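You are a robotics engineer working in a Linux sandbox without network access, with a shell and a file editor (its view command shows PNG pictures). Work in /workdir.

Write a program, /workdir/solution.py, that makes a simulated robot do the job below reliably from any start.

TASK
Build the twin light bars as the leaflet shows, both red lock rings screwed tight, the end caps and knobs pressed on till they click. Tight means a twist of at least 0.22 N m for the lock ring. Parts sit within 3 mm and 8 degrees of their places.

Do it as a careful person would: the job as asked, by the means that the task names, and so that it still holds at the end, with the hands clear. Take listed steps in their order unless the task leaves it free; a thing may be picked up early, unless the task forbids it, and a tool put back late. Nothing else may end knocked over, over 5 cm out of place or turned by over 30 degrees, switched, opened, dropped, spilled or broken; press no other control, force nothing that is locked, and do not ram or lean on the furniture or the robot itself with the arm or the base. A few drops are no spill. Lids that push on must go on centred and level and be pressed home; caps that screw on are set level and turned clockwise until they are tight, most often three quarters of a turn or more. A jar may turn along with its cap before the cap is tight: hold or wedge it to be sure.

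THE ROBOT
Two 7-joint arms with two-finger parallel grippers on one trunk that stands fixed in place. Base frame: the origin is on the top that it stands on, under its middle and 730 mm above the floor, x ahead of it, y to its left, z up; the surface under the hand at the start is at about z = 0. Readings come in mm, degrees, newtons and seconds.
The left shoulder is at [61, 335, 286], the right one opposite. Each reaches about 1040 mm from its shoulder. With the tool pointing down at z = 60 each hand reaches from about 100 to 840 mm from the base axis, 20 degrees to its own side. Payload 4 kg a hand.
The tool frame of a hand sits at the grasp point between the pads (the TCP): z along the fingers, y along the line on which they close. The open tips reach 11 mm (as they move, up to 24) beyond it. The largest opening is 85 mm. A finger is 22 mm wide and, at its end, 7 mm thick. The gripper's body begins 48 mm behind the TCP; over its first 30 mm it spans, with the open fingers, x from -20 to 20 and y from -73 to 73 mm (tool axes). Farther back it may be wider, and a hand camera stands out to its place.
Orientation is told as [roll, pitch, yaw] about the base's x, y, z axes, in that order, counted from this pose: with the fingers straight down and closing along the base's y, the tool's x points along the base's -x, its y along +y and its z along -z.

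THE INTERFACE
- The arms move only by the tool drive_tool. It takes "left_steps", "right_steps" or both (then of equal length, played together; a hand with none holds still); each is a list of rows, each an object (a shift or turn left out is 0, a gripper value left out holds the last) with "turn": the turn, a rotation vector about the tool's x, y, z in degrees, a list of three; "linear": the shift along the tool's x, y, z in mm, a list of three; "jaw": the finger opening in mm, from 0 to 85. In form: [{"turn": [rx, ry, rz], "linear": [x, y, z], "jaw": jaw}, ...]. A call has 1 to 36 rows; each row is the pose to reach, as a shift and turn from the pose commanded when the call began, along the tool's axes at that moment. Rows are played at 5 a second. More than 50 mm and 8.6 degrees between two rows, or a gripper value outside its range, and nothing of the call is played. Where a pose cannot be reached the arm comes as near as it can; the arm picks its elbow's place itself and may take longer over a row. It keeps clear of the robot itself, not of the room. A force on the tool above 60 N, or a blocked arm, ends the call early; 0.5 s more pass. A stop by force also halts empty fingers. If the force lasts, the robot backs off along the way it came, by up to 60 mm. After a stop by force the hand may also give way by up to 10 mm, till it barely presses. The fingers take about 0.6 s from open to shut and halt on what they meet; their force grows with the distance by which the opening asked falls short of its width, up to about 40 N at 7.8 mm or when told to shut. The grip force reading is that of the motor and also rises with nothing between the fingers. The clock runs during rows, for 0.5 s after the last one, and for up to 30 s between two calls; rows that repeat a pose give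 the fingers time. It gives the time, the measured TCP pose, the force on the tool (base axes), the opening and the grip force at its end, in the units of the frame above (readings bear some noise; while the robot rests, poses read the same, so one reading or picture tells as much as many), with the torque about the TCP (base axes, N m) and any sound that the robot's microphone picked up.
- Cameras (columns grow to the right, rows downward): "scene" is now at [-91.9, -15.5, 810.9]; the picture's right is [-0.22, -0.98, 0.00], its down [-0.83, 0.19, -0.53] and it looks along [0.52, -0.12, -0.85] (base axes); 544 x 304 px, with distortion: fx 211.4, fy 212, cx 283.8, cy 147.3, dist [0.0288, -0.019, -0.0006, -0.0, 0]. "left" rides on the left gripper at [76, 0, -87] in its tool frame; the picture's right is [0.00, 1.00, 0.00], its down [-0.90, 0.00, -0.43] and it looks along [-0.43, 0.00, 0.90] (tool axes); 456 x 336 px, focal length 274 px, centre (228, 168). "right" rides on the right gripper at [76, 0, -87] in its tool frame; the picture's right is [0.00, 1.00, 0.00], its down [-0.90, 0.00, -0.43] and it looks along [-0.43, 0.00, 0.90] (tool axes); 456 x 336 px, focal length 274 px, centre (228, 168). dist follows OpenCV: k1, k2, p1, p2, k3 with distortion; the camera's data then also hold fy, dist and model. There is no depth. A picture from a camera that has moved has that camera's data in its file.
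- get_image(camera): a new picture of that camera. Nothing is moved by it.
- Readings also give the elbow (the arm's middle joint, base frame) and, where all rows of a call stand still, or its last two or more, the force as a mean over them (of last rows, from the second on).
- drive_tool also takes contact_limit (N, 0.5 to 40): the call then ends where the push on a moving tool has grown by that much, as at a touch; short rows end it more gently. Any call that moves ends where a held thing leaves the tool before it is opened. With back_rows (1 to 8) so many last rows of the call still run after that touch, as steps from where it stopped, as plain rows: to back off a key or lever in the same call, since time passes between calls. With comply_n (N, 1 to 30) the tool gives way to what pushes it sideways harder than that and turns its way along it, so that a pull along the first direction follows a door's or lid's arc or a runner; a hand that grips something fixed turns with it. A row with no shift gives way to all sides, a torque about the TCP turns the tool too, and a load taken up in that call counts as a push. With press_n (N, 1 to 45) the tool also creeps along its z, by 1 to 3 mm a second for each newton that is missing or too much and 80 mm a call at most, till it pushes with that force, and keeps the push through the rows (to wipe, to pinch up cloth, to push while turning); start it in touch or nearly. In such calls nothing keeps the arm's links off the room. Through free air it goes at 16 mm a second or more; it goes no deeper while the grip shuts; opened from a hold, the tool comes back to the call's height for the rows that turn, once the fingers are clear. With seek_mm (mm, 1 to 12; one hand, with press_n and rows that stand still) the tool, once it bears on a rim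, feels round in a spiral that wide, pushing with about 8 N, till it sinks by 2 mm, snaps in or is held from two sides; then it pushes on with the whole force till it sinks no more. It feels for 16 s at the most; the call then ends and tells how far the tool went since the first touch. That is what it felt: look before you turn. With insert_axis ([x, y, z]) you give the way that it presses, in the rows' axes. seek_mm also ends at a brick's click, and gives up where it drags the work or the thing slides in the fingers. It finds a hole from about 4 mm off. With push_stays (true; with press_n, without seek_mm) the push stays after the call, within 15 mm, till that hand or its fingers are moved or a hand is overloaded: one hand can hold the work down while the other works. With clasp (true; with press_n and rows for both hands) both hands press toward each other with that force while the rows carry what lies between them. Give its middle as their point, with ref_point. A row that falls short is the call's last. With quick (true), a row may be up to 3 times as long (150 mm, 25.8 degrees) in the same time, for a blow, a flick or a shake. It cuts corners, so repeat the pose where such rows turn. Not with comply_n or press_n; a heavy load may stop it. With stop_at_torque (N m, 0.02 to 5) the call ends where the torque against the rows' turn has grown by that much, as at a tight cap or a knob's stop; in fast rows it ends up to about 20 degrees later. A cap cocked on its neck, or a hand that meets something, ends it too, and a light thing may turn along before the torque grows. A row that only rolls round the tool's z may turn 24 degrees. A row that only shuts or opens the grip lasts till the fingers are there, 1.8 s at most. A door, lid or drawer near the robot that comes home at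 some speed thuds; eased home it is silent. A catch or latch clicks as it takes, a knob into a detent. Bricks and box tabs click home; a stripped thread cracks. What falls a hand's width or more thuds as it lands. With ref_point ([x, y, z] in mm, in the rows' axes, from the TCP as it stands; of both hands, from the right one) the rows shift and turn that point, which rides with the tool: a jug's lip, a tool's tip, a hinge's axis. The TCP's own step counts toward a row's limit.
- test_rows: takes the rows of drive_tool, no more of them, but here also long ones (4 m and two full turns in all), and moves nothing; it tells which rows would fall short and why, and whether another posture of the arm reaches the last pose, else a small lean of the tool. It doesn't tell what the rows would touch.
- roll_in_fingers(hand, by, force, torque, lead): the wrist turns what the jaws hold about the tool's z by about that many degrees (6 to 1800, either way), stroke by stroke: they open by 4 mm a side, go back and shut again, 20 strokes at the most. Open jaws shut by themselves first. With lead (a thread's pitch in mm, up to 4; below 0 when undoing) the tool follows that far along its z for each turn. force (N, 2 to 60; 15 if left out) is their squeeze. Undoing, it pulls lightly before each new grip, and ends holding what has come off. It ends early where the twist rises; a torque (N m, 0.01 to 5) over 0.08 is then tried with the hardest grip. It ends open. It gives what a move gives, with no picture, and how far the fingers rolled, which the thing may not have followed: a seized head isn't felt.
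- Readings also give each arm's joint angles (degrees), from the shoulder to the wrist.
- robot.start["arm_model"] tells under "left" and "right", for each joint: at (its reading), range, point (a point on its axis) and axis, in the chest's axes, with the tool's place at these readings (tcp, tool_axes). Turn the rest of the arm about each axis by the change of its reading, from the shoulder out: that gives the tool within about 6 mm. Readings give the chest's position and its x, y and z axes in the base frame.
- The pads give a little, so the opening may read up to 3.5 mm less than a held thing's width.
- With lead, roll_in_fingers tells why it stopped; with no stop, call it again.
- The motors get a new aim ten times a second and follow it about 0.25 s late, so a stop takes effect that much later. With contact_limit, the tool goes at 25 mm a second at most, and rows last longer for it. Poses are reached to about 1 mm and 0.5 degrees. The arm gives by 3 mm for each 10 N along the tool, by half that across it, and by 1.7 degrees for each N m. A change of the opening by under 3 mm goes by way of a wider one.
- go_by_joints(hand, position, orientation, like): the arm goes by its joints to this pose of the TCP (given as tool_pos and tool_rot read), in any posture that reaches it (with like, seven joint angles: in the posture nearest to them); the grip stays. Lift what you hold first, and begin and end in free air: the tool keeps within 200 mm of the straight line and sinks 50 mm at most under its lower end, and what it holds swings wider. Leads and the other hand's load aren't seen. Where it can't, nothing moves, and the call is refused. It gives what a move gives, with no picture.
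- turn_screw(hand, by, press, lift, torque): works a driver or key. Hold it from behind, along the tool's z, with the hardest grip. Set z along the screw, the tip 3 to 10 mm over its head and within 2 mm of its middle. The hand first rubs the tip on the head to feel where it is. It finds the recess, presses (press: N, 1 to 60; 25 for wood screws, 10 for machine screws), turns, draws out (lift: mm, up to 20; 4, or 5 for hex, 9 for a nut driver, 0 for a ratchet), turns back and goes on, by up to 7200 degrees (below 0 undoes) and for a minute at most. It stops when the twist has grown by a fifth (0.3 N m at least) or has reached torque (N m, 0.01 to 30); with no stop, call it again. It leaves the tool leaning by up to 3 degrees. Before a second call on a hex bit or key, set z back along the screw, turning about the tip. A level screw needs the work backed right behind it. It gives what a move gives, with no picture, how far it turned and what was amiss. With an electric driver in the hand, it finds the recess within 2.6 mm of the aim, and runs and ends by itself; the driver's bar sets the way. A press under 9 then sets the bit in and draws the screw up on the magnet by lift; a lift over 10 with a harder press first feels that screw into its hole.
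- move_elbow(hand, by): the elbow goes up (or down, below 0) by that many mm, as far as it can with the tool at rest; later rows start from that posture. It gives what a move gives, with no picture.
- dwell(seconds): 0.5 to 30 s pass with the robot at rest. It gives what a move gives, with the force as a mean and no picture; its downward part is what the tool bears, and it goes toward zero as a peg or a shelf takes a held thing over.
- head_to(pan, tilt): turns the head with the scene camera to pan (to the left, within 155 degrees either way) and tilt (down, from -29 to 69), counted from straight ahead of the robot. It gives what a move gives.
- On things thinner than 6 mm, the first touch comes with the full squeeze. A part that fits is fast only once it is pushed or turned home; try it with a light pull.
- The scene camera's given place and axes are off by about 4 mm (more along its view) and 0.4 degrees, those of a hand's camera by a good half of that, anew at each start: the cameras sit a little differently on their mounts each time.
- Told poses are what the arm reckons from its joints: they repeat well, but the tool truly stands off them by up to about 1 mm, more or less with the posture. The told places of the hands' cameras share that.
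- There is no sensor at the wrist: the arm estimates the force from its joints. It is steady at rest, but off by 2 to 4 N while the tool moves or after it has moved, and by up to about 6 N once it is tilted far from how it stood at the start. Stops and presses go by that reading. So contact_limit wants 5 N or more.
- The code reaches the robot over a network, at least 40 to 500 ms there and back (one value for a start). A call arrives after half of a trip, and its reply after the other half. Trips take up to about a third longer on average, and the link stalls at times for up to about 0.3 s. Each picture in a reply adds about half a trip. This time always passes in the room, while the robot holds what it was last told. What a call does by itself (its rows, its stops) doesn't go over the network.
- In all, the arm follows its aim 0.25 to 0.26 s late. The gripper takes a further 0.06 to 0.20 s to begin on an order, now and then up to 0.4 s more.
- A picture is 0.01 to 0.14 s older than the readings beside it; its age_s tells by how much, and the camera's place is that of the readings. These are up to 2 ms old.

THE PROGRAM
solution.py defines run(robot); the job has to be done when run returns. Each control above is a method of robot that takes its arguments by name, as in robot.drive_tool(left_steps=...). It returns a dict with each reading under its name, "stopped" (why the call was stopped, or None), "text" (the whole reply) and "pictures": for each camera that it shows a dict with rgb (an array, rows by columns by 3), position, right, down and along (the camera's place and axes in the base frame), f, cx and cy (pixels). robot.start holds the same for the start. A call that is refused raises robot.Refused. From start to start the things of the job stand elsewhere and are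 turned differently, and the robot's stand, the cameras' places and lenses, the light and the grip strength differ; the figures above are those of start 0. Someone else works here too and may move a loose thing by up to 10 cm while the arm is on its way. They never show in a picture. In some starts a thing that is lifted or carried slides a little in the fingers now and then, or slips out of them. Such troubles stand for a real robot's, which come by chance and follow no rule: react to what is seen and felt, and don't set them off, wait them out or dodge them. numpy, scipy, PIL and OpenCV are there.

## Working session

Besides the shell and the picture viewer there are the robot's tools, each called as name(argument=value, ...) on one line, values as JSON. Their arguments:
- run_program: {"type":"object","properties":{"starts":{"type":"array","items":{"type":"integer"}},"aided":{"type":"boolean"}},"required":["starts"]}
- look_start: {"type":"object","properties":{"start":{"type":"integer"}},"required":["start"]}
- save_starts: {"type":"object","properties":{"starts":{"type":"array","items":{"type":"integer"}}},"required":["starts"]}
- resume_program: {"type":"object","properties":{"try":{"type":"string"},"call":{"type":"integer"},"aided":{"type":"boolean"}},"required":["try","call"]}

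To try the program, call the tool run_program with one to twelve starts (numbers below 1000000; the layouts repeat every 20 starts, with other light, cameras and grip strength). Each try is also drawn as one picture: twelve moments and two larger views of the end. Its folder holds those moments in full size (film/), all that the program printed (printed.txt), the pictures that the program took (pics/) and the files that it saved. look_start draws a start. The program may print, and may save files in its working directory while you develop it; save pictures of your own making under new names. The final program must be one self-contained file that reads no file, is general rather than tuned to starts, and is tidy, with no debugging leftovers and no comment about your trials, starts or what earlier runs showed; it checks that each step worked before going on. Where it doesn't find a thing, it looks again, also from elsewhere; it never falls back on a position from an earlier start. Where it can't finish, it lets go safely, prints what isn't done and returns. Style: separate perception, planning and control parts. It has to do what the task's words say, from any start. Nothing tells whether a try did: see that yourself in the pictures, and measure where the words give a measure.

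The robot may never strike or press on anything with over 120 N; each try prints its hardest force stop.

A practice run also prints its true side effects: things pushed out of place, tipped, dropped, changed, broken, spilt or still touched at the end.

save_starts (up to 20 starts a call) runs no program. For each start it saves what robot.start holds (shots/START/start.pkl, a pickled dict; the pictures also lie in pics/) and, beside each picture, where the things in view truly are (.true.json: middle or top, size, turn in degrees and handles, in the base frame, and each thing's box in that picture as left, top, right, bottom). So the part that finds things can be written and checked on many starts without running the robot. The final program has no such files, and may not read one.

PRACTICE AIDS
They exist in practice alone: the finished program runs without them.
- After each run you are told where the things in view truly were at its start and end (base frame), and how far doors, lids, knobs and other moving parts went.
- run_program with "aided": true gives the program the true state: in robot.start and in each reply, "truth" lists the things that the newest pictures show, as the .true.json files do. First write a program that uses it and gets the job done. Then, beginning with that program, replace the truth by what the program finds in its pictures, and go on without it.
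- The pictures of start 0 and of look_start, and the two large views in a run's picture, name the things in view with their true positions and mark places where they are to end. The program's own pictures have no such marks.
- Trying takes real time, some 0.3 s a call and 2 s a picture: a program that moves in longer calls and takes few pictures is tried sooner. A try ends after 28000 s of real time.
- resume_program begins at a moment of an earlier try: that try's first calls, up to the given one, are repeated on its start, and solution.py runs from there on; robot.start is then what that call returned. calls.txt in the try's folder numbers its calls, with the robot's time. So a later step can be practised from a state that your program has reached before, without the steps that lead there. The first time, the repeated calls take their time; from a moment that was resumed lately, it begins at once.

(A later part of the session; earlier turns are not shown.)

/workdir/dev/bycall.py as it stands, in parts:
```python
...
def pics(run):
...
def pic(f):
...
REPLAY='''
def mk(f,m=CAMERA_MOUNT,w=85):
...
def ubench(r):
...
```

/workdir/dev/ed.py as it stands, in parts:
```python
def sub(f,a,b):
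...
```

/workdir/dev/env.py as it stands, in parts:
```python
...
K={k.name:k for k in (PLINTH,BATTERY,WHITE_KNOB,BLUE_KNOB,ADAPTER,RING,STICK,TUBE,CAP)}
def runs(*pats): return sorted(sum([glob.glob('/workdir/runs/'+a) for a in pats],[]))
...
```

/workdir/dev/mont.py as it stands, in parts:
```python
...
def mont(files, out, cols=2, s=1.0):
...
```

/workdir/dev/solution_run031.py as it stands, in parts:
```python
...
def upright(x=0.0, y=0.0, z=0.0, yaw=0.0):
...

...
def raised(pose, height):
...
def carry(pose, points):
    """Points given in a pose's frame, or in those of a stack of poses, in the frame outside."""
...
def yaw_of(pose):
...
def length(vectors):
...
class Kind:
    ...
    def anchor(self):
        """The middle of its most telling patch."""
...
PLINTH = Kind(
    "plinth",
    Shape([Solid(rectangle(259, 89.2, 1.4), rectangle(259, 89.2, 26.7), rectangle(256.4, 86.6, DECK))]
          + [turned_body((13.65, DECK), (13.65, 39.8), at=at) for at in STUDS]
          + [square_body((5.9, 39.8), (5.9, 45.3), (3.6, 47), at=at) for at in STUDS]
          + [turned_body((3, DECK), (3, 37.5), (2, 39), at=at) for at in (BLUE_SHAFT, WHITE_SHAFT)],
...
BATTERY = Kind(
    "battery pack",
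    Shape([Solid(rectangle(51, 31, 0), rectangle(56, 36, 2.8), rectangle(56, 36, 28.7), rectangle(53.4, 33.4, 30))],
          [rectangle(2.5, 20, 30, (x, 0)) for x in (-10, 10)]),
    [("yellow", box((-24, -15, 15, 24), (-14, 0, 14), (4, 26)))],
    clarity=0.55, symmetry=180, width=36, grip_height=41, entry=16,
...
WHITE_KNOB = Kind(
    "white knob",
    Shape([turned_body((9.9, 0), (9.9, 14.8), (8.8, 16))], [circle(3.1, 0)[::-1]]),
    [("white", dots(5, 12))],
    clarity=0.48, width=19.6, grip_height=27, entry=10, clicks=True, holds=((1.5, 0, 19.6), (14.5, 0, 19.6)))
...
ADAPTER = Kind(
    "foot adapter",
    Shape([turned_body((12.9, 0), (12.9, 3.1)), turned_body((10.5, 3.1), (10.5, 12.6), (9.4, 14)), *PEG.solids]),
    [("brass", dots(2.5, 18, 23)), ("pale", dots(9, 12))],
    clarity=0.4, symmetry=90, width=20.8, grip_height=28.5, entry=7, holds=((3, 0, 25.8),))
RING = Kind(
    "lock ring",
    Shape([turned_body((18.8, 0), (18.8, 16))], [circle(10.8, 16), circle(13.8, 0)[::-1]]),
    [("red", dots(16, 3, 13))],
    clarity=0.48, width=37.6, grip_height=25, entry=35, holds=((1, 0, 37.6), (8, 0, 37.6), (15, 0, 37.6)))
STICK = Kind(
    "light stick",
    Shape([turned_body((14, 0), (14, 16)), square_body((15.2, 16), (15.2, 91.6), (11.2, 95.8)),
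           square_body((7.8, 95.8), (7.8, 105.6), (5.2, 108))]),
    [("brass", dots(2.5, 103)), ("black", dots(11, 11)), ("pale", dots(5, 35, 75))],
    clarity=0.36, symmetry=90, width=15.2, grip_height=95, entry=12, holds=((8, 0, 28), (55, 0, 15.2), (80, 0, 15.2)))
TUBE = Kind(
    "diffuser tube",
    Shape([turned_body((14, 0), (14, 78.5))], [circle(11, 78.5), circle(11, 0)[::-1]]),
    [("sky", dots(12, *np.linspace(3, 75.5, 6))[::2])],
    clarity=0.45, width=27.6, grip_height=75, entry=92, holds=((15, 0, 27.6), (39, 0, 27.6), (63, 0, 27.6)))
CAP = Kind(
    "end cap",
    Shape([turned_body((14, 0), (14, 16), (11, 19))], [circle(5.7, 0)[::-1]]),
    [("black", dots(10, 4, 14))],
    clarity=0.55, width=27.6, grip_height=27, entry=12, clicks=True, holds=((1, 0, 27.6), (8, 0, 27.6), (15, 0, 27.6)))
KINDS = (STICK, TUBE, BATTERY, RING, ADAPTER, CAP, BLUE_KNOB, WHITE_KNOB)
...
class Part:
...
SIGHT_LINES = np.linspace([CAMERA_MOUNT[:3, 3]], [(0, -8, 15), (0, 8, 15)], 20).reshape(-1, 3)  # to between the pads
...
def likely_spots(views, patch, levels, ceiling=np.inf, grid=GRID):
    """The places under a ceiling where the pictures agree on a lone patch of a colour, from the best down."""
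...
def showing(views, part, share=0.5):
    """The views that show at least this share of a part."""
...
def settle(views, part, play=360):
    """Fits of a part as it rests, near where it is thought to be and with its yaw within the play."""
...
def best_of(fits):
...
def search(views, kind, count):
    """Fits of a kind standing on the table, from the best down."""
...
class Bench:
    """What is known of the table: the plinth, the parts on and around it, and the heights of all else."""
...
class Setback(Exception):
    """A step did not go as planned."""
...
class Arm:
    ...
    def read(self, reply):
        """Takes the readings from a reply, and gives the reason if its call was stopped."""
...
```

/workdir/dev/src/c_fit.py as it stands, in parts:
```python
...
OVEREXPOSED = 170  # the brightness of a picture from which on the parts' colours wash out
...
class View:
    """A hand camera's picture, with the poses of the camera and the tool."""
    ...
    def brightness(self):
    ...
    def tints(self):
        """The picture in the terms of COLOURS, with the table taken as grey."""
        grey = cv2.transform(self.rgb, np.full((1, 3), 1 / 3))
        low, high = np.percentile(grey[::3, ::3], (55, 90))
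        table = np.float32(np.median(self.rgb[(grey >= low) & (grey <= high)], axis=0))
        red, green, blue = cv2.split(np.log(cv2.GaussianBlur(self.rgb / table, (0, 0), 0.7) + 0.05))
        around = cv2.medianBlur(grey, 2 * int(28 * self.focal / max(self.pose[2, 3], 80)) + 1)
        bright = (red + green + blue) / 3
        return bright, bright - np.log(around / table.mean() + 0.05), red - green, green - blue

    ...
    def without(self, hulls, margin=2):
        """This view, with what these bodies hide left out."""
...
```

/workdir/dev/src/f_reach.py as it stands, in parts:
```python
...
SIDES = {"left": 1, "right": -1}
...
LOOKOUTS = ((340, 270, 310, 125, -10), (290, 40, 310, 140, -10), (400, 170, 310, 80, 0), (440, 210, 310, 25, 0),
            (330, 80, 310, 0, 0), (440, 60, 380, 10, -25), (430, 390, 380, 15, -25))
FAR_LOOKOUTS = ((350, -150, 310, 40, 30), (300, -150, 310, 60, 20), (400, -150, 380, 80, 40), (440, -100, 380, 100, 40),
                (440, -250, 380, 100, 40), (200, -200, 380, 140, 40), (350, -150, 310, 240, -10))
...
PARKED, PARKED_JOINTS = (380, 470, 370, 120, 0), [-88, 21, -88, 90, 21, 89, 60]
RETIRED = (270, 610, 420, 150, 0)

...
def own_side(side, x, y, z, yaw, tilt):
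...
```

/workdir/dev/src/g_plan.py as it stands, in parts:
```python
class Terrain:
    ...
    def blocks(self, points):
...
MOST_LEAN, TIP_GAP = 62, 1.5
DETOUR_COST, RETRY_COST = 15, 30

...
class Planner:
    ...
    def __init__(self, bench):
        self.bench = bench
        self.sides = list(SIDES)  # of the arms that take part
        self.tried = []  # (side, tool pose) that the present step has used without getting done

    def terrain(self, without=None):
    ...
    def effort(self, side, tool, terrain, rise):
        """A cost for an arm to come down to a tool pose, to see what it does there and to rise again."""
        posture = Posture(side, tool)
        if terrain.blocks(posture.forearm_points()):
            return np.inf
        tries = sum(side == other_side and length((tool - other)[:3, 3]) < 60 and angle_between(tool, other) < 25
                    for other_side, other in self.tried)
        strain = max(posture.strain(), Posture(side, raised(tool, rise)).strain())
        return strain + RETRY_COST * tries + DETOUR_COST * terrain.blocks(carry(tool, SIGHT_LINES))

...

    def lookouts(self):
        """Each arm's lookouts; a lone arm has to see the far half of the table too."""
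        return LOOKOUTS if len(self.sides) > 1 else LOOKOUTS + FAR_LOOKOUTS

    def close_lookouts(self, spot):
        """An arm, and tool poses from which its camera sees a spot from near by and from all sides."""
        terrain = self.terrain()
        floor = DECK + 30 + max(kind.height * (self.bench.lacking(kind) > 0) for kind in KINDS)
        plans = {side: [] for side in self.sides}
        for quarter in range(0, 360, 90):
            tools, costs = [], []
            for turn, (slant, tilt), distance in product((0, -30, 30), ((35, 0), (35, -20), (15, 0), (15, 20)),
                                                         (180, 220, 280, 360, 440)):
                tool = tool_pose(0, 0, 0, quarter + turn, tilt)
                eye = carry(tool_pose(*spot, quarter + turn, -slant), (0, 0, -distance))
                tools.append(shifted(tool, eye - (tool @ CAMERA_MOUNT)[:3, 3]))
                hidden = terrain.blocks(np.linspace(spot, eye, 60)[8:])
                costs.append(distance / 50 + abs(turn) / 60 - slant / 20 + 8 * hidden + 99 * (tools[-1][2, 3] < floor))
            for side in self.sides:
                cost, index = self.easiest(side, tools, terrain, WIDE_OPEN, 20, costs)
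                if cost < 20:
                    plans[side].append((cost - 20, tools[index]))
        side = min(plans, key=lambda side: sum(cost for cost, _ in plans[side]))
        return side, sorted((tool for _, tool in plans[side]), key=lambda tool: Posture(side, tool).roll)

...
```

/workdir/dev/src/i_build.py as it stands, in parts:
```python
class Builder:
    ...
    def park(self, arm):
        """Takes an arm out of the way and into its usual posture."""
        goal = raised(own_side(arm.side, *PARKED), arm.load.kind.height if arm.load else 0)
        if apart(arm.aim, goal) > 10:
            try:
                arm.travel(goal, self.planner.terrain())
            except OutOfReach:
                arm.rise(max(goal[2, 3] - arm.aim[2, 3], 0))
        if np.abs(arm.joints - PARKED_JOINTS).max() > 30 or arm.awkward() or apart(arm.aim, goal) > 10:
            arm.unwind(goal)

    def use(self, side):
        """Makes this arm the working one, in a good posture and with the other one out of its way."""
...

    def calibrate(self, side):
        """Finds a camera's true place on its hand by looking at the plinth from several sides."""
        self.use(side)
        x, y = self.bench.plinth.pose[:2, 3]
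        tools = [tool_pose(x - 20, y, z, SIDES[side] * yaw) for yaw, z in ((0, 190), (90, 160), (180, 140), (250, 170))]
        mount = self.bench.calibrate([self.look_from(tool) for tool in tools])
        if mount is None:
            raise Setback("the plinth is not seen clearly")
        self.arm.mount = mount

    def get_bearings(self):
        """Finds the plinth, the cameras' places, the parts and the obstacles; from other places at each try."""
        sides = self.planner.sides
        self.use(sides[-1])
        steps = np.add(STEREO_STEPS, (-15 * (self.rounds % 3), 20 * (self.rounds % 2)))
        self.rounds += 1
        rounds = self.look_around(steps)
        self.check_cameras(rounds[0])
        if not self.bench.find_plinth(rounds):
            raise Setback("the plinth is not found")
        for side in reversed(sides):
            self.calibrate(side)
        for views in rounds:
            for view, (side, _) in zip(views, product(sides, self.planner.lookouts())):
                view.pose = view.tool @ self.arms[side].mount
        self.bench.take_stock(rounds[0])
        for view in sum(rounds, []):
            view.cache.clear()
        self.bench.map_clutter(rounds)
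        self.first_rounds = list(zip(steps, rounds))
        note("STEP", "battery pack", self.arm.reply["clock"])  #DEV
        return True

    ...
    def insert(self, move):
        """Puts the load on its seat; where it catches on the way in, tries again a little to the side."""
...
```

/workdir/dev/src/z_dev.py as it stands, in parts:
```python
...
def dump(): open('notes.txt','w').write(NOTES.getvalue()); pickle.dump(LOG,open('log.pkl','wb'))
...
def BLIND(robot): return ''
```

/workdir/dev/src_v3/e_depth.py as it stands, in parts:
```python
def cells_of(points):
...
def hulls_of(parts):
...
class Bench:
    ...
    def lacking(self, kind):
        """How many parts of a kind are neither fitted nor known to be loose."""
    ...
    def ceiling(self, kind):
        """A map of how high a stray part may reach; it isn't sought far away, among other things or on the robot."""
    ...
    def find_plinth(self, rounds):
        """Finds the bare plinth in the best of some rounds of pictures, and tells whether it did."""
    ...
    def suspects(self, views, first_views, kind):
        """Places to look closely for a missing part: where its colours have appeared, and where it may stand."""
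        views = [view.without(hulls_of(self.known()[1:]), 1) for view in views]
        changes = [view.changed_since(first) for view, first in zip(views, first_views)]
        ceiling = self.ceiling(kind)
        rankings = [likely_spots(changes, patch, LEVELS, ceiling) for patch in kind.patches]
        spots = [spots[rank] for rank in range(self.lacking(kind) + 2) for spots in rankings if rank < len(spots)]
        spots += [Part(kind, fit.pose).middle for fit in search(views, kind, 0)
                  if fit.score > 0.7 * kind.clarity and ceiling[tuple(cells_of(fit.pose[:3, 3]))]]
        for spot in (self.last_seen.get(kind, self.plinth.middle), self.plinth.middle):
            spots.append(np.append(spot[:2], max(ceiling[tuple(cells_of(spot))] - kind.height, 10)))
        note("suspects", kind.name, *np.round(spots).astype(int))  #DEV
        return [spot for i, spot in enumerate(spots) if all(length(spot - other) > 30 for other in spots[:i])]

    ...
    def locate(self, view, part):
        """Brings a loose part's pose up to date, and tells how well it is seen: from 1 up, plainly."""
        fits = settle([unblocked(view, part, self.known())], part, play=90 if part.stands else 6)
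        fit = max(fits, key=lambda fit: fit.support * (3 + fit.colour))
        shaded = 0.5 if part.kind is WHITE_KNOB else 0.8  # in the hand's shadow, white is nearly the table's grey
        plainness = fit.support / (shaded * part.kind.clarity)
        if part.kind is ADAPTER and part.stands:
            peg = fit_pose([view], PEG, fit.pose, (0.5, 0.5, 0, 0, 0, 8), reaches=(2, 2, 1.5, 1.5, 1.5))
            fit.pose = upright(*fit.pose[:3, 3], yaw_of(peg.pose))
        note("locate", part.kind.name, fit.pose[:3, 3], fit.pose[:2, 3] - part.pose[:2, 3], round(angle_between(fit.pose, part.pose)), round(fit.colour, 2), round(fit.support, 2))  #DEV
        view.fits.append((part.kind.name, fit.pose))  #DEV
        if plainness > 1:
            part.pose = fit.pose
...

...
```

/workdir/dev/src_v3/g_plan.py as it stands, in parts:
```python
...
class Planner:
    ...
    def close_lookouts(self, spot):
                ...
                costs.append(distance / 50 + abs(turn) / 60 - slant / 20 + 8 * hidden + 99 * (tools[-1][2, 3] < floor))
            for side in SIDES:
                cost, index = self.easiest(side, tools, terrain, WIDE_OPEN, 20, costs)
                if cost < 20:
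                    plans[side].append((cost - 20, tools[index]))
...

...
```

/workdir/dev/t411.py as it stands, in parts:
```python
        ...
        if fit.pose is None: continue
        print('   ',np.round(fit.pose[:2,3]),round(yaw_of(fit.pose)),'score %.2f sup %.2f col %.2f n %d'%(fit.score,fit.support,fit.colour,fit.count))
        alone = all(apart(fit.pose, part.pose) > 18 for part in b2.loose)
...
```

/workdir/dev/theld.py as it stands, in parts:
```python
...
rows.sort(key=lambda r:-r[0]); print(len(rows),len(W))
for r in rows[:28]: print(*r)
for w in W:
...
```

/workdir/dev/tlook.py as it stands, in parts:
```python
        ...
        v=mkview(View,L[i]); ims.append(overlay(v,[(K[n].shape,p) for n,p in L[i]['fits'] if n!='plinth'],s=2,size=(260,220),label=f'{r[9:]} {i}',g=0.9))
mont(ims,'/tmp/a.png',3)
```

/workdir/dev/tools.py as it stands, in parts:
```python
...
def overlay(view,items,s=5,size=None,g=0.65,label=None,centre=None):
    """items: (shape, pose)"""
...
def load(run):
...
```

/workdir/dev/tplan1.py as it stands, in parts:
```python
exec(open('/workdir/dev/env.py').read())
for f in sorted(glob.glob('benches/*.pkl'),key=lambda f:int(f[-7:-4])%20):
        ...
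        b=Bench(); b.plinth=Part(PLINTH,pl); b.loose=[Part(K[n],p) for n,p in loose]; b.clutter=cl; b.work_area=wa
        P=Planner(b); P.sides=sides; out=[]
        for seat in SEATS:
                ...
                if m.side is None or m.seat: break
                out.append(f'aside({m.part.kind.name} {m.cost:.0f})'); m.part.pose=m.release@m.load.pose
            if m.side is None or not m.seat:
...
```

```bash
cd /workdir/dev && sed -i 's/^for r in rows\[:28\]: print(\*r)/pickle.dump(rows,open("\/tmp\/rows.pkl","wb"))/' theld.py && python theld.py h && python - <<'E'
import pickle,numpy as np
rows=pickle.load(open('/tmp/rows.pkl','rb'))
for r in rows[28:]:
    if r[0]>=0.06 and not r[6]: print(*r)
print([ (r[0],r[3]) for r in rows if r[6]])
print(sorted([(r[4],r[5],r[1][-8:],r[2],r[3]) for r in rows if not r[6] and r[0]<0.12])[:12])
E
```

```text
1167 0
0.24 /023_start11 100 foot adapter 0.49 0.73  [ 0.8 -3.1  5.2]
0.23 /023_start11 101 foot adapter 0.53 0.76  [ 0.3 -2.6  6.3]
0.2 027_start116 106 blue knob 0.71 0.91  [ 1.2 -1.7  0.7]
0.19 /023_start19 234 end cap 0.73 0.92  [-1.   1.5  0.1]
0.18 /023_start18 59 white knob 0.78 0.95  [ 1.  -1.2 -1.4]
0.18 027_start116 105 blue knob 0.79 0.96  [ 1.  -1.6  0.6]
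0.18 027_start116 347 end cap 0.73 0.92  [-1.   1.5  0.1]
0.17 /023_start10 258 end cap 0.75 0.91  [-1.   1.5 -0.2]
0.17 /023_start14 136 battery pack 0.69 0.86  [ 0.1  0.4 -2.1]
0.16 /023_start14 163 white knob 0.75 0.91  [ 1.1 -1.4  0.5]
0.15 /023_start10 231 end cap 0.78 0.93  [-0.9  1.3 -0.2]
0.15 /023_start16 290 end cap 0.84 0.99  [-0.7  1.2 -0.8]
0.14 s/022_start5 60 white knob 0.75 0.88  [ 1.  -1.3  0.1]
0.14 /023_start11 81 white knob 0.67 0.8  [ 1.  -1.3 -1.1]
0.14 038_start411 102 white knob 0.57 0.71  [ 0.4 -0.8  2.3]
0.13 s/022_start5 122 blue knob 0.78 0.91  [-0.8  1.1 -1.9]
0.13 /023_start18 263 end cap 0.84 0.97  [-0.9  1.1  0. ]
0.13 025_start103 138 end cap 0.83 0.96  [-0.7  1.2 -0.1]
0.13 027_start109 159 end cap 0.52 0.65  [-2.2  2.4 -1.3]
0.13 027_start118 240 end cap 0.83 0.96  [-0.8  1.1  0.3]
0.13 38_start1003 179 end cap 0.69 0.82  [-1.   1.3  0.7]
0.13 38_start1031 182 diffuser tube 0.47 0.6  [0.1 0.1 1. ]
0.13 38_start1069 134 end cap 0.86 0.99  [-0.7  1.1 -0.3]
0.12 38_start1069 129 end cap 0.85 0.97  [-0.7  1.  -0.1]
0.11 /022_start12 258 end cap 0.85 0.96  [-0.7  1.  -0.4]
0.11 s/022_start5 124 blue knob 0.55 0.65  [ 1.  -1.2  0.7]
0.11 /023_start11 80 white knob 0.84 0.95  [ 0.9 -1.1 -0.8]
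0.11 /023_start16 285 end cap 0.66 0.77  [-0.8  1.1 -1.2]
0.11 /023_start19 240 end cap 0.71 0.82  [-1.   1.3 -0.7]
0.11 025_start107 65 blue knob 0.78 0.89  [ 0.9 -1.1  0.1]
0.11 027_start117 79 white knob 0.78 0.88  [ 0.9 -1.2  0.1]
0.11 38_start1003 180 end cap 0.77 0.88  [-0.8  1.2  0.6]
0.1 /022_start15 201 white knob 0.75 0.85  [ 0.8 -1.2  0.5]
0.1 s/022_start5 59 white knob 0.82 0.93  [ 0.8 -1.   0.1]
0.1 s/022_start5 121 blue knob 0.59 0.69  [-1.2  1.4 -0.5]
0.1 025_start103 133 end cap 0.8 0.9  [-0.7  1.   0.2]
0.1 025_start105 156 end cap 0.73 0.83  [-0.9  1.2 -0.5]
0.1 027_start109 85 white knob 0.76 0.86  [ 0.9 -1.7  0.2]
0.1 027_start111 121 white knob 0.87 0.97  [ 0.8 -1.2 -0.2]
0.1 38_start1031 55 battery pack 0.5 0.6  [-0.4  1.2  3. ]
0.09 /023_start11 231 end cap 0.89 0.99  [-0.6  0.9 -0.6]
0.09 027_start111 252 end cap 0.89 0.98  [-0.6  0.8 -0.2]
0.09 027_start116 342 end cap 0.83 0.92  [-0.7  1.   0.1]
0.09 027_start118 147 white knob 0.77 0.86  [ 0.8 -1.3 -0. ]
0.09 027_start118 245 end cap 0.84 0.94  [-0.7  0.9  0.3]
0.09 38_start1031 54 battery pack 0.49 0.58  [-0.5  1.5  3.1]
0.09 38_start1031 56 battery pack 0.49 0.58  [-0.5  1.4  3.1]
0.09 38_start1031 57 battery pack 0.51 0.6  [-0.4  1.1  2.9]
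0.09 38_start1031 149 light stick 0.65 0.74  [-0.4  2.3 -0.4]
0.08 /023_start14 162 white knob 0.78 0.86  [ 0.8 -1.1  0.2]
0.08 025_start100 71 foot adapter 0.6 0.68  [-1.8  2.6  2.8]
0.08 025_start104 223 end cap 0.82 0.9  [-0.5  0.6  0.7]
0.08 027_start111 120 white knob 0.85 0.93  [ 0.8 -1.2  0.3]
0.08 38_start1003 174 end cap 0.88 0.97  [-0.6  1.  -0.3]
0.08 38_start1031 59 battery pack 0.52 0.6  [-0.2  0.8  2.8]
0.08 38_start1031 61 battery pack 0.54 0.61  [-0.3  1.   2.6]
0.08 38_start1031 63 battery pack 0.53 0.61  [-0.3  0.9  2.5]
0.07 s/022_start1 307 end cap 0.63 0.7  [ 0.8 -1.1 -0.4]
0.07 /022_start13 136 lock ring 0.81 0.88  [-0.9  1.3 -0.5]
0.07 /023_start18 65 blue knob 0.58 0.65  [ 0.8 -0.9  0.1]
0.07 /023_start19 93 blue knob 0.72 0.78  [ 0.8 -1.2  0.4]
0.07 025_start100 72 foot adapter 0.55 0.61  [-1.2  1.7  2.7]
0.07 025_start103 75 foot adapter 0.54 0.6  [-1.5  2.5  2.3]
0.07 025_start105 94 foot adapter 0.49 0.56  [-1.7  2.6  1.9]
0.07 025_start105 151 end cap 0.72 0.79  [-0.7  1.  -0.2]
0.07 027_start109 206 end cap 0.92 0.99  [-0.6  0.8  0.1]
0.07 027_start111 247 end cap 0.81 0.88  [-0.5  0.9 -1. ]
0.07 027_start116 279 light stick 0.69 0.76  [-1.   1.8  0.2]
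0.07 38_start1031 62 battery pack 0.52 0.59  [-0.4  1.1  2.6]
0.07 38_start1031 186 end cap 0.81 0.88  [-0.7  0.9  0.2]
0.07 38_start1069 57 white knob 0.72 0.8  [ 0.9 -1.4 -0.1]
0.07 38_start1069 135 end cap 0.78 0.85  [-0.7  0.8 -0.1]
0.07 038_start411 103 white knob 0.68 0.75  [ -2.1   2.9 -11.4]
0.06 s/022_start1 308 end cap 0.52 0.58  [ 0.7 -1.  -0.5]
0.06 /023_start10 259 end cap 0.67 0.73  [-1.1  1.3 -0.3]
0.06 /023_start11 137 lock ring 0.8 0.86  [-0.2  0.4 -1.5]
0.06 /023_start19 95 blue knob 0.75 0.8  [ 0.8 -1.1  0.3]
0.06 /023_start19 229 diffuser tube 0.62 0.68  [-1.1  1.4  0.7]
0.06 025_start103 76 foot adapter 0.5 0.55  [-1.2  1.9  2.6]
0.06 025_start104 65 blue knob 0.75 0.81  [ 0.8 -1.1  0.3]
0.06 025_start104 218 end cap 0.8 0.86  [-0.6  0.8  0.3]
0.06 027_start116 100 white knob 0.63 0.7  [ 0.8 -1.3 -0.8]
0.06 027_start119 197 diffuser tube 0.71 0.76  [-1.   1.3  0.5]
0.06 38_start1031 58 battery pack 0.52 0.58  [-0.4  1.2  2.9]
[(np.float64(0.36), 'diffuser tube'), (np.float64(0.19), 'light stick'), (np.float64(0.17), 'light stick'), (np.float64(0.13), 'light stick'), (np.float64(0.13), 'battery pack'), (np.float64(0.1), 'light stick'), (np.float64(0.05), 'blue knob'), (np.float64(0.04), 'blue knob'), (np.float64(0.04), 'blue knob'), (np.float64(0.02), 'blue knob'), (np.float64(0.02), 'blue knob'), (np.float64(0.01), 'blue knob'), (np.float64(0.01), 'blue knob'), (np.float64(0.01), 'blue knob'), (np.float64(0.01), 'white knob'), (np.float64(0.01), 'foot adapter'), (np.float64(0.0), 'blue knob')]
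[(np.float64(0.37), np.float64(0.4), '2_start1', 124, 'foot adapter'), (np.float64(0.39), np.float64(0.4), '2_start1', 100, 'foot adapter'), (np.float64(0.39), np.float64(0.44), '2_start1', 125, 'foot adapter'), (np.float64(0.41), np.float64(0.44), '2_start1', 99, 'foot adapter'), (np.float64(0.44), np.float64(0.45), 'start105', 70, 'foot adapter'), (np.float64(0.45), np.float64(0.46), 'start102', 89, 'foot adapter'), (np.float64(0.45), np.float64(0.46), 'start105', 147, 'diffuser tube'), (np.float64(0.46), np.float64(0.47), 'start102', 90, 'foot adapter'), (np.float64(0.46), np.float64(0.47), 'tart1031', 130, 'light stick'), (np.float64(0.47), np.float64(0.47), 'start109', 118, 'light stick'), (np.float64(0.47), np.float64(0.49), '_start10', 169, 'light stick'), (np.float64(0.48), np.float64(0.5), '_start19', 220, 'light stick')]
```

```bash
cd /workdir/dev && cp src_v3/g_plan.py src_v3/i_build.py src/ && cat > /tmp/e3.py <<'E'
import sys; sys.path.insert(0,'/workdir/dev')
from ed import sub
sub('f_reach.py','RETIRED = (270','PARKED_WIDE = (270')
sub('g_plan.py','DETOUR_COST, RETRY_COST = 15, 30','DETOUR_COST, RETRY_COST, DAZZLE_COST = 15, 30, 40')
sub('g_plan.py','''        self.tried = []''','''        self.dazzled = None  # the side whose camera is overexposed; its arm only does what the other cannot
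        self.tried = []''')
sub('g_plan.py','''        return strain + RETRY_COST * tries + DETOUR_COST * terrain.blocks(carry(tool, SIGHT_LINES))''',
'''        poor_sight = DAZZLE_COST * (side == self.dazzled) + DETOUR_COST * terrain.blocks(carry(tool, SIGHT_LINES))
        return strain + RETRY_COST * tries + poor_sight''')
sub('g_plan.py','''    def close_lookouts(''','''    def lookouts(self):
        """The lookouts of each arm that sees well; where only one does, it looks at the far half of the table too."""
        places = LOOKOUTS + FAR_LOOKOUTS if self.dazzled else LOOKOUTS
        return {side: places for side in SIDES if side != self.dazzled}

    def parking_place(self, side):
        return own_side(side, *(PARKED_WIDE if side == self.dazzled else PARKED))

    def close_lookouts(''')
sub('i_build.py','raised(own_side(arm.side, *PARKED),','raised(self.planner.parking_place(arm.side),')
sub('i_build.py','''        for side in SIDES:
            self.use(side)
            for (x, y, *rest), (views, (dx, dy)) in product(LOOKOUTS, zip(rounds, steps)):''','''        for side, lookouts in self.planner.lookouts().items():
            self.use(side)
            for (x, y, *rest), (views, (dx, dy)) in product(lookouts, zip(rounds, steps)):''')
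sub('i_build.py','''    def calibrate(self, side):''','''    def check_exposure(self, views):
        """Notes if the brighter camera's half of a round is overexposed; the round is then of no use."""
        levels = np.median(np.reshape([view.brightness() for view in views], (len(SIDES), -1)), axis=1)
        level, side = max(zip(levels, SIDES))
        if BLIND(self.robot): level, side = 255, BLIND(self.robot)  #DEV
        if level > OVEREXPOSED:
            self.planner.dazzled = side
            raise Setback(f"the {side} camera is overexposed")

    def calibrate(self, side):''')
sub('i_build.py','''        if mount is None:
            raise Setback("the plinth is not seen clearly")
        self.arm.mount = mount
''','''        if mount is not None:
            self.arm.mount = mount
        elif side != self.planner.dazzled:
            raise Setback("the plinth is not seen clearly")
''')
sub('i_build.py','''        if not self.bench.find_plinth(rounds):''','''        if not self.planner.dazzled:
            self.check_exposure(rounds[0])
        if not self.bench.find_plinth(rounds):''')
sub('i_build.py','''        for views in rounds:
            for view, (side, _) in zip(views, product(SIDES, LOOKOUTS)):
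                view.pose = view.tool @ self.arms[side].mount
''','''        mounts = [self.arms[side].mount for side, lookouts in self.planner.lookouts().items() for _ in lookouts]
        for views in rounds:
            for view, mount in zip(views, mounts):
                view.pose = view.tool @ mount
''')
sub('e_depth.py','''        fit = max(fits, key=lambda fit: fit.support * (3 + fit.colour))
        shaded = 0.5 if part.kind is WHITE_KNOB else 0.8  # in the hand's shadow, white is nearly the table's grey
        plainness = fit.support / (shaded * part.kind.clarity)
''','''        if part.kind is WHITE_KNOB:  # in the hand's shadow it is the table's grey; faint edges in its known place do
            fits[0].support *= 1.6
        fit = max(fits, key=lambda fit: fit.support * (3 + fit.colour))
        plainness = fit.support / (0.8 * part.kind.clarity)
''')
E
python /tmp/e3.py; ./mk.sh; sed -i 's/P.sides=sides;/P.dazzled=[s for s in SIDES if s not in sides][0];/; s/if lean_of(m.grasp@DOWN)>5 or m.cost>15: out.append(f.{m.part.kind.name.split()\[1\]}/if m.cost>15: out.append(f\x27{m.side}-{m.part.kind.name.split()[1]}/; s/aside({m.part/aside({m.side} {m.part/; /^print(Posture/d' tplan1.py
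(OMP_NUM_THREADS=1 python tplan1.py left > /tmp/l.txt &  OMP_NUM_THREADS=1 python tplan1.py right > /tmp/r.txt; wait); cat /tmp/l.txt /tmp/r.txt | awk 'NF>2'
cat > tmiss.py <<'E'
exec(open('/workdir/dev/env.py').read())
from bycall import *
exec(REPLAY)
ims=[]
for r,kind in (('030_start418',CAP),('031_start419',STICK)):
    b,m,V=ubench(r); views=V[::3]
    known=[b.plinth]+[p for p in b.loose if KINDS.index(p.kind)<KINDS.index(kind)]
    vs=[v.without(hulls_of(known),1) for v in views]
    fits=search(vs,kind,4)
    for fit in fits[:6]: print(r,np.round(fit.pose[:2,3]),round(yaw_of(fit.pose)),'score %.2f sup %.2f col %.2f n %d'%(fit.score,fit.support,fit.colour,fit.count), 'clutter',b.clutter[tuple(cells_of(fit.pose[:3,3]))])
    print([(p.kind.name,np.round(p.pose[:2,3])) for p in b.loose if p.kind in(kind,WHITE_KNOB)])
E
python tmiss.py
```

```text
1962 ../solution.py
unused: ['time']
long: [1947, 1955, 1957]
3 left left-pack:t0c23
6 left aside(left battery pack 39)
12 left aside(left battery pack 41)
16 left right-adapter:t40c135 right-stick:t30c90 aside(left end cap 61)
18 left NONE end cap 
19 left aside(left battery pack 51) aside(left light stick 90) NONE light stick 
0 right aside(right battery pack 38)
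1 right right-stick:t40c23
6 right aside(right battery pack 89)
11 right aside(right battery pack 38)
16 right right-adapter:t40c55
18 right aside(right battery pack 87) NONE end cap 
19 right NONE light stick 
030_start418 [428. -18.] 0 score 0.74 sup 0.75 col 0.99 n 190 clutter -50.0
030_start418 [314. 565.] 0 score 0.28 sup 0.32 col 0.75 n 180 clutter 21.64516
030_start418 [363. 466.] 0 score 0.27 sup 0.36 col 0.57 n 224 clutter 60.42444
030_start418 [407. 590.] 0 score 0.24 sup 0.27 col 0.78 n 120 clutter -50.0
030_start418 [697. 464.] 0 score 0.24 sup 0.24 col 0.94 n 172 clutter -50.0
030_start418 [351. 330.] 0 score 0.23 sup 0.30 col 0.59 n 260 clutter 36.02911
[('end cap', array([428., -18.])), ('white knob', array([165., 317.]))]
031_start419 [ 177. -360.] -1 score 0.60 sup 0.64 col 0.86 n 461 clutter -50.0
031_start419 [ 419. -266.] 11 score 0.58 sup 0.63 col 0.86 n 919 clutter -50.0
031_start419 [231. 272.] -55 score 0.47 sup 0.50 col 0.88 n 736 clutter -50.0
031_start419 [ 583. -171.] -34 score 0.17 sup 0.23 col 0.52 n 1208 clutter 105.29037
031_start419 [584. -71.] 3 score 0.10 sup 0.17 col 0.33 n 1119 clutter 117.726875
031_start419 [ 755. -107.] -9 score 0.07 sup 0.16 col 0.18 n 810 clutter -50.0
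[('light stick', array([ 177., -360.])), ('light stick', array([ 419., -266.])), ('light stick', array([231., 272.])), ('white knob', array([479.,  17.]))]
```

```bash
cd /workdir/dev && cat > tmiss.py <<'E'
exec(open('/workdir/dev/env.py').read())
from bycall import *
exec(REPLAY)
ims=[]
for r,kind,pose in (('030_start418',CAP,upright(25,145)),('031_start419',STICK,upright(249.5,45,0,-2))):
    b,m,V=ubench(r); views=V[::3]; part=Part(kind,pose)
    known=[b.plinth]+[p for p in b.loose if KINDS.index(p.kind)<KINDS.index(kind)]
    vs=[v.without(hulls_of(known),1) for v in views]
    sp=likely_spots(vs,kind.patches[0],kind.anchor[2:])
    print(r,[(i,np.round(s[:2])) for i,s in enumerate(sp) if length(s[:2]-pose[:2,3])<25],len(sp),'clutter',b.clutter[tuple(cells_of(pose[:3,3]))])
    print([(round(f.score,2),round(f.support,2),f.count) for f in settle(vs,part)],[(round(f.score,2),round(f.support,2),f.count) for f in settle(views,part)])
    if kind is STICK: print(np.round(sp[:16])[:,:2].astype(int).tolist())
    for k,(v,u) in enumerate(zip(views,vs)):
        if showing([v],part,.3):
            w=copy(v); w.rgb=np.uint8(v.rgb*np.where(u.clear[...,None]>0,1,(1,.6,.6)))
            ims.append(overlay(w,[(kind.shape,pose)],s=2,size=(130,130),label=f'{r[-3:]} v{k}',g=0.8))
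mont(ims,'/tmp/a.png',4)
E
python tmiss.py
```

```text
030_start418 [(10, array([ 30., 150.]))] 101 clutter -50.0
[(np.float64(0.0), 0.0, 0), (np.float64(0.0), 0.0, 0)] [(np.float64(0.4), np.float64(0.59), 138), (np.float64(0.4), np.float64(0.6), 138)]
031_start419 [(22, array([250.,  45.]))] 232 clutter 109.39961
[(np.float64(0.54), np.float64(0.67), 799), (np.float64(0.43), np.float64(0.53), 808), (np.float64(0.54), np.float64(0.67), 799), (np.float64(0.54), np.float64(0.67), 799), (np.float64(0.38), np.float64(0.47), 807)] [(np.float64(0.54), np.float64(0.67), 799), (np.float64(0.43), np.float64(0.53), 808), (np.float64(0.54), np.float64(0.67), 799), (np.float64(0.54), np.float64(0.67), 799), (np.float64(0.38), np.float64(0.47), 807)]
[[230, 272], [178, -360], [420, -268], [580, 28], [588, -72], [588, 130], [752, -108], [300, -588], [398, -555], [585, -172], [298, 370], [142, 138], [395, -572], [412, -592], [778, 50], [105, 148]]
```

View /tmp/a.png

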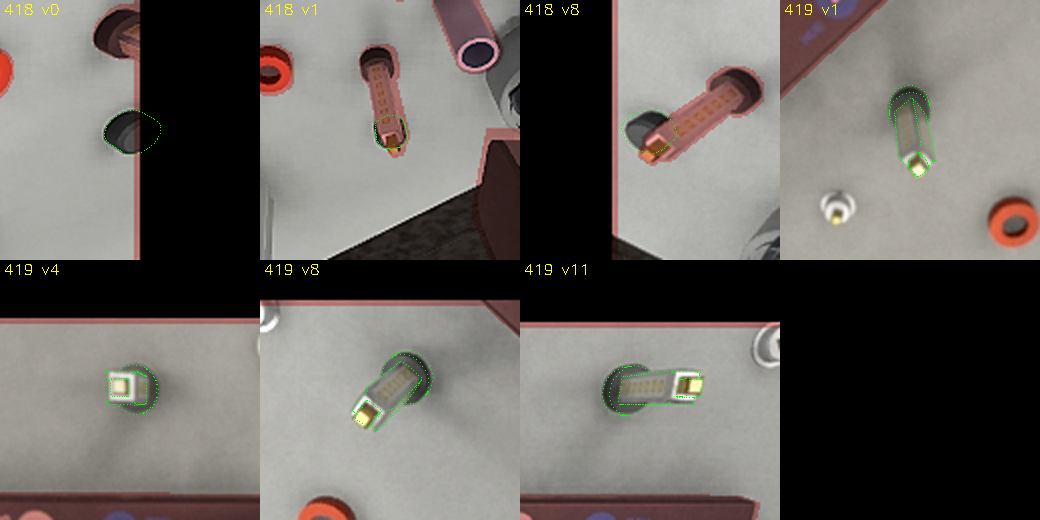

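```bash
cd /workdir/dev && cat > trank.py <<'E'
exec(open('/workdir/dev/env.py').read())
from bycall import *
import os
exec(REPLAY)
LAY={int(f[-7:-4])%20:pickle.load(open(f,'rb')) for f in glob.glob('benches/*.pkl')}
LAY[18][1].append(('end cap',upright(25,145))); LAY[19][1].append(('light stick',upright(249.5,45,0,-2)))
old=View.tints
def new(self):
    b,a,rg,gb=old(self)
    return b,a,rg+0.15*((self.rgb[...,0]>245)&(gb>0.15)),gb
R=[r.split('/')[-1] for r in runs('025*','026*','027*','028*','029*','030*','031*','038_start1031','038_start1069') if not r.endswith('411')][int(sys.argv[1])::2]
out=[]
for r in R:
    pl,loose,_,_=LAY[int(r.split('start')[1])%20]
    fs=list(pics(r).values()); b=Bench(); b.plinth=Part(PLINTH,pl)
    m={'right':b.calibrate([mk(f) for f in fs[42:46]]),'left':b.calibrate([mk(f) for f in fs[46:50]])}
    if any(v is None for v in m.values()): print('skip',r); continue
    for name,t in (('old',old),('new',new)):
        View.tints=t; views=[mk(f,m) for f in fs[:42:3]]; known=[b.plinth]
        for kind in KINDS:
            vs=[v.without(hulls_of(known),1) for v in views]
            ps=[Part(kind,p) for n,p in loose if n==kind.name]
            sp=likely_spots(vs,kind.patches[0],kind.anchor[2:])
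            for p in ps:
                rank=next((i for i,s in enumerate(sp) if length(s[:2]-p.pose[:2,3])<(25 if kind in(BATTERY,TUBE) else 12)),99)
                sc=best_of(settle(vs,p)).score/kind.clarity if kind in(STICK,BATTERY,ADAPTER,RING) or name=='new' else 0
                out.append((name,r[-4:],kind.name,rank+1-len(ps),round(float(sc),2),np.round(p.pose[:2,3]).astype(int).tolist()))
            known+=ps
pickle.dump(out,open(f'/tmp/rank{sys.argv[1]}.pkl','wb'))
E
(OMP_NUM_THREADS=1 python trank.py 0 & OMP_NUM_THREADS=1 python trank.py 1; wait); python - <<'E'
import pickle
o=pickle.load(open('/tmp/rank0.pkl','rb'))+pickle.load(open('/tmp/rank1.pkl','rb'))
for k in dict.fromkeys(x[2] for x in o):
    for n in('old','new'):
        a=[x for x in o if x[0]==n and x[2]==k]
        if a[0][4]==0 and n=='old': continue
        print(k,n,len(a),'ranks',[(x[3],x[1]) for x in sorted(a,key=lambda x:-x[3])[:6]],'scores',[(x[4],x[1]) for x in sorted(a,key=lambda x:x[4])[:5]])
E
```

```text
light stick old 204 ranks [(19, 't419'), (4, 't105'), (3, 't106'), (3, 't208'), (3, 't319'), (3, 't408')] scores [(1.21, 't118'), (1.21, 't303'), (1.22, 't118'), (1.25, 't111'), (1.26, 't103')]
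light stick new 204 ranks [(4, 't419'), (4, 't105'), (3, 't106'), (3, 't208'), (3, 't213'), (3, 't301')] scores [(1.21, 't118'), (1.21, 't303'), (1.22, 't118'), (1.25, 't111'), (1.26, 't103')]
diffuser tube new 204 ranks [(0, 't100'), (0, 't102'), (0, 't104'), (0, 't106'), (0, 't208'), (0, 't210')] scores [(1.1, 't118'), (1.1, 't307'), (1.14, 't303'), (1.16, 't312'), (1.18, 't118')]
battery pack old 51 ranks [(0, 't100'), (0, 't102'), (0, 't104'), (0, 't106'), (0, 't208'), (0, 't210')] scores [(1.0, 't119'), (1.02, 't312'), (1.07, 't103'), (1.11, 't307'), (1.12, 't101')]
battery pack new 51 ranks [(0, 't100'), (0, 't102'), (0, 't104'), (0, 't106'), (0, 't208'), (0, 't210')] scores [(1.0, 't119'), (1.02, 't312'), (1.07, 't103'), (1.11, 't307'), (1.12, 't101')]
lock ring old 102 ranks [(0, 't100'), (0, 't102'), (0, 't104'), (0, 't106'), (0, 't208'), (0, 't210')] scores [(1.15, 't303'), (1.18, 't107'), (1.2, 't103'), (1.21, 't119'), (1.24, 't103')]
lock ring new 102 ranks [(0, 't100'), (0, 't102'), (0, 't104'), (0, 't106'), (0, 't208'), (0, 't210')] scores [(1.15, 't303'), (1.18, 't107'), (1.2, 't103'), (1.21, 't119'), (1.24, 't103')]
foot adapter old 102 ranks [(5, 't116'), (5, 't408'), (5, 't316'), (4, 't103'), (4, 't303'), (4, 't416')] scores [(0.98, 't101'), (1.15, 't103'), (1.15, 't301'), (1.19, 't312'), (1.22, 't306')]
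foot adapter new 102 ranks [(4, 't116'), (3, 't111'), (3, 't316'), (3, 't416'), (2, 't104'), (2, 't208')] scores [(0.98, 't101'), (1.15, 't103'), (1.15, 't301'), (1.19, 't312'), (1.22, 't306')]
end cap new 102 ranks [(10, 't318'), (9, 't118'), (9, 't418'), (3, 't210'), (3, 't410'), (1, '1069')] scores [(0.0, 't418'), (1.04, 't303'), (1.08, 't410'), (1.16, 't118'), (1.18, 't111')]
blue knob new 51 ranks [(1, 't100'), (1, 't102'), (1, 't104'), (1, 't208'), (1, 't212'), (1, 't214')] scores [(1.13, 't417'), (1.22, 't107'), (1.24, 't111'), (1.25, 't101'), (1.25, 't103')]
white knob new 51 ranks [(0, 't100'), (0, 't102'), (0, 't104'), (0, 't106'), (0, 't208'), (0, 't210')] scores [(1.23, 't303'), (1.27, 't404'), (1.3, 't117'), (1.31, 't212'), (1.32, 't102')]
```

```bash
cd /workdir/dev && cat > /tmp/e4.py <<'E'
import sys; sys.path.insert(0,'/workdir/dev')
from ed import sub
sub('c_fit.py','''        return bright, bright - np.log(around / table.mean() + 0.05), red - green, green - blue''',
'''        glint = 0.15 * ((self.rgb[..., 0] > 245) & (green - blue > 0.15))  # the red that is cut off on shiny brass
        return bright, bright - np.log(around / table.mean() + 0.05), red + glint - green, green - blue''')
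sub('e_depth.py','''        spots = [spots[rank] for rank in range(self.lacking(kind) + 2) for spots in rankings if rank < len(spots)]
        spots += [Part(kind, fit.pose).middle for fit in search(views, kind, 0)
                  if fit.score > 0.7 * kind.clarity and ceiling[tuple(cells_of(fit.pose[:3, 3]))]]
''','''        spots = [Part(kind, fit.pose).middle for fit in search(views, kind, 24)
                 if fit.score > 0.7 * kind.clarity and ceiling[tuple(cells_of(fit.pose[:3, 3]))]]
        spots += [ranking[rank] for rank in range(self.lacking(kind) + 2) for ranking in rankings if rank < len(ranking)]
''')
sub('e_depth.py','where its colours have appeared, and where it may stand.','where it may stand, and where its colours have appeared.')
E
python /tmp/e4.py; ./mk.sh; cat > tsus.py <<'E'
exec(open('/workdir/dev/env.py').read())
from bycall import *
exec(REPLAY)
for f in sorted(glob.glob('benches/*.pkl'))[int(sys.argv[1])::2]:
    r=f[8:-4]; pl,loose,cl,wa=pickle.load(open(f,'rb'))
    b=Bench(); b.plinth=Part(PLINTH,pl); b.loose=[Part(K[n],p) for n,p in loose]; b.clutter=cl; b.work_area=wa
    fs=list(pics(r).values()); m={'right':b.calibrate([mk(f) for f in fs[42:46]]),'left':b.calibrate([mk(f) for f in fs[46:50]])}
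    views=[mk(f,m).without(hulls_of(b.known()[1:]),1) for f in fs[1:42:3]]; o=[]; T=[]
    for kind in KINDS:
        t=time.process_time(); c=b.ceiling(kind)
        o+=[(kind.name,np.round(fit.pose[:2,3]).astype(int).tolist(),round(float(fit.score/kind.clarity),2)) for fit in search(views,kind,24) if fit.score>.7*kind.clarity and c[tuple(cells_of(fit.pose[:3,3]))]]
        T.append(round(time.process_time()-t))
    print(r[-3:],np.round(pl[:2,3]),max(T),o,flush=True)
E
(OMP_NUM_THREADS=1 python tsus.py 0 & OMP_NUM_THREADS=1 python tsus.py 1; wait)
```

```text
1963 ../solution.py
unused: ['time']
long: [894, 1948, 1956, 1958]
211 [345.  61.] 1 [('white knob', [318, 37], 0.72)]
301 [307.  19.] 1 []
302 [328. -28.] 1 []
303 [348. -98.] 2 []
307 [346. -34.] 1 [('white knob', [316, -66], 0.7)]
312 [343.  21.] 1 []
315 [341.  26.] 1 [('white knob', [316, -7], 0.73)]
404 [415. -40.] 1 []
406 [263. -35.] 1 [('blue knob', [224, -12], 0.7), ('white knob', [237, -74], 1.05)]
408 [344. -10.] 1 [('white knob', [317, -42], 0.78)]
409 [296.  39.] 1 []
410 [347.  50.] 1 [('white knob', [319, 28], 0.73)]
417 [333.  58.] 1 []
418 [296. -10.] 1 [('white knob', [263, -42], 0.86)]
400 [318. -47.] 1 []
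405 [338. -11.] 1 [('white knob', [310, -44], 0.82)]
413 [424. -29.] 1 []
414 [349.  39.] 1 []
416 [ 345. -110.] 2 []
419 [360.   4.] 1 [('light stick', [248, 46], 1.7), ('end cap', [248, 46], 1.11), ('white knob', [333, -28], 0.82)]
```

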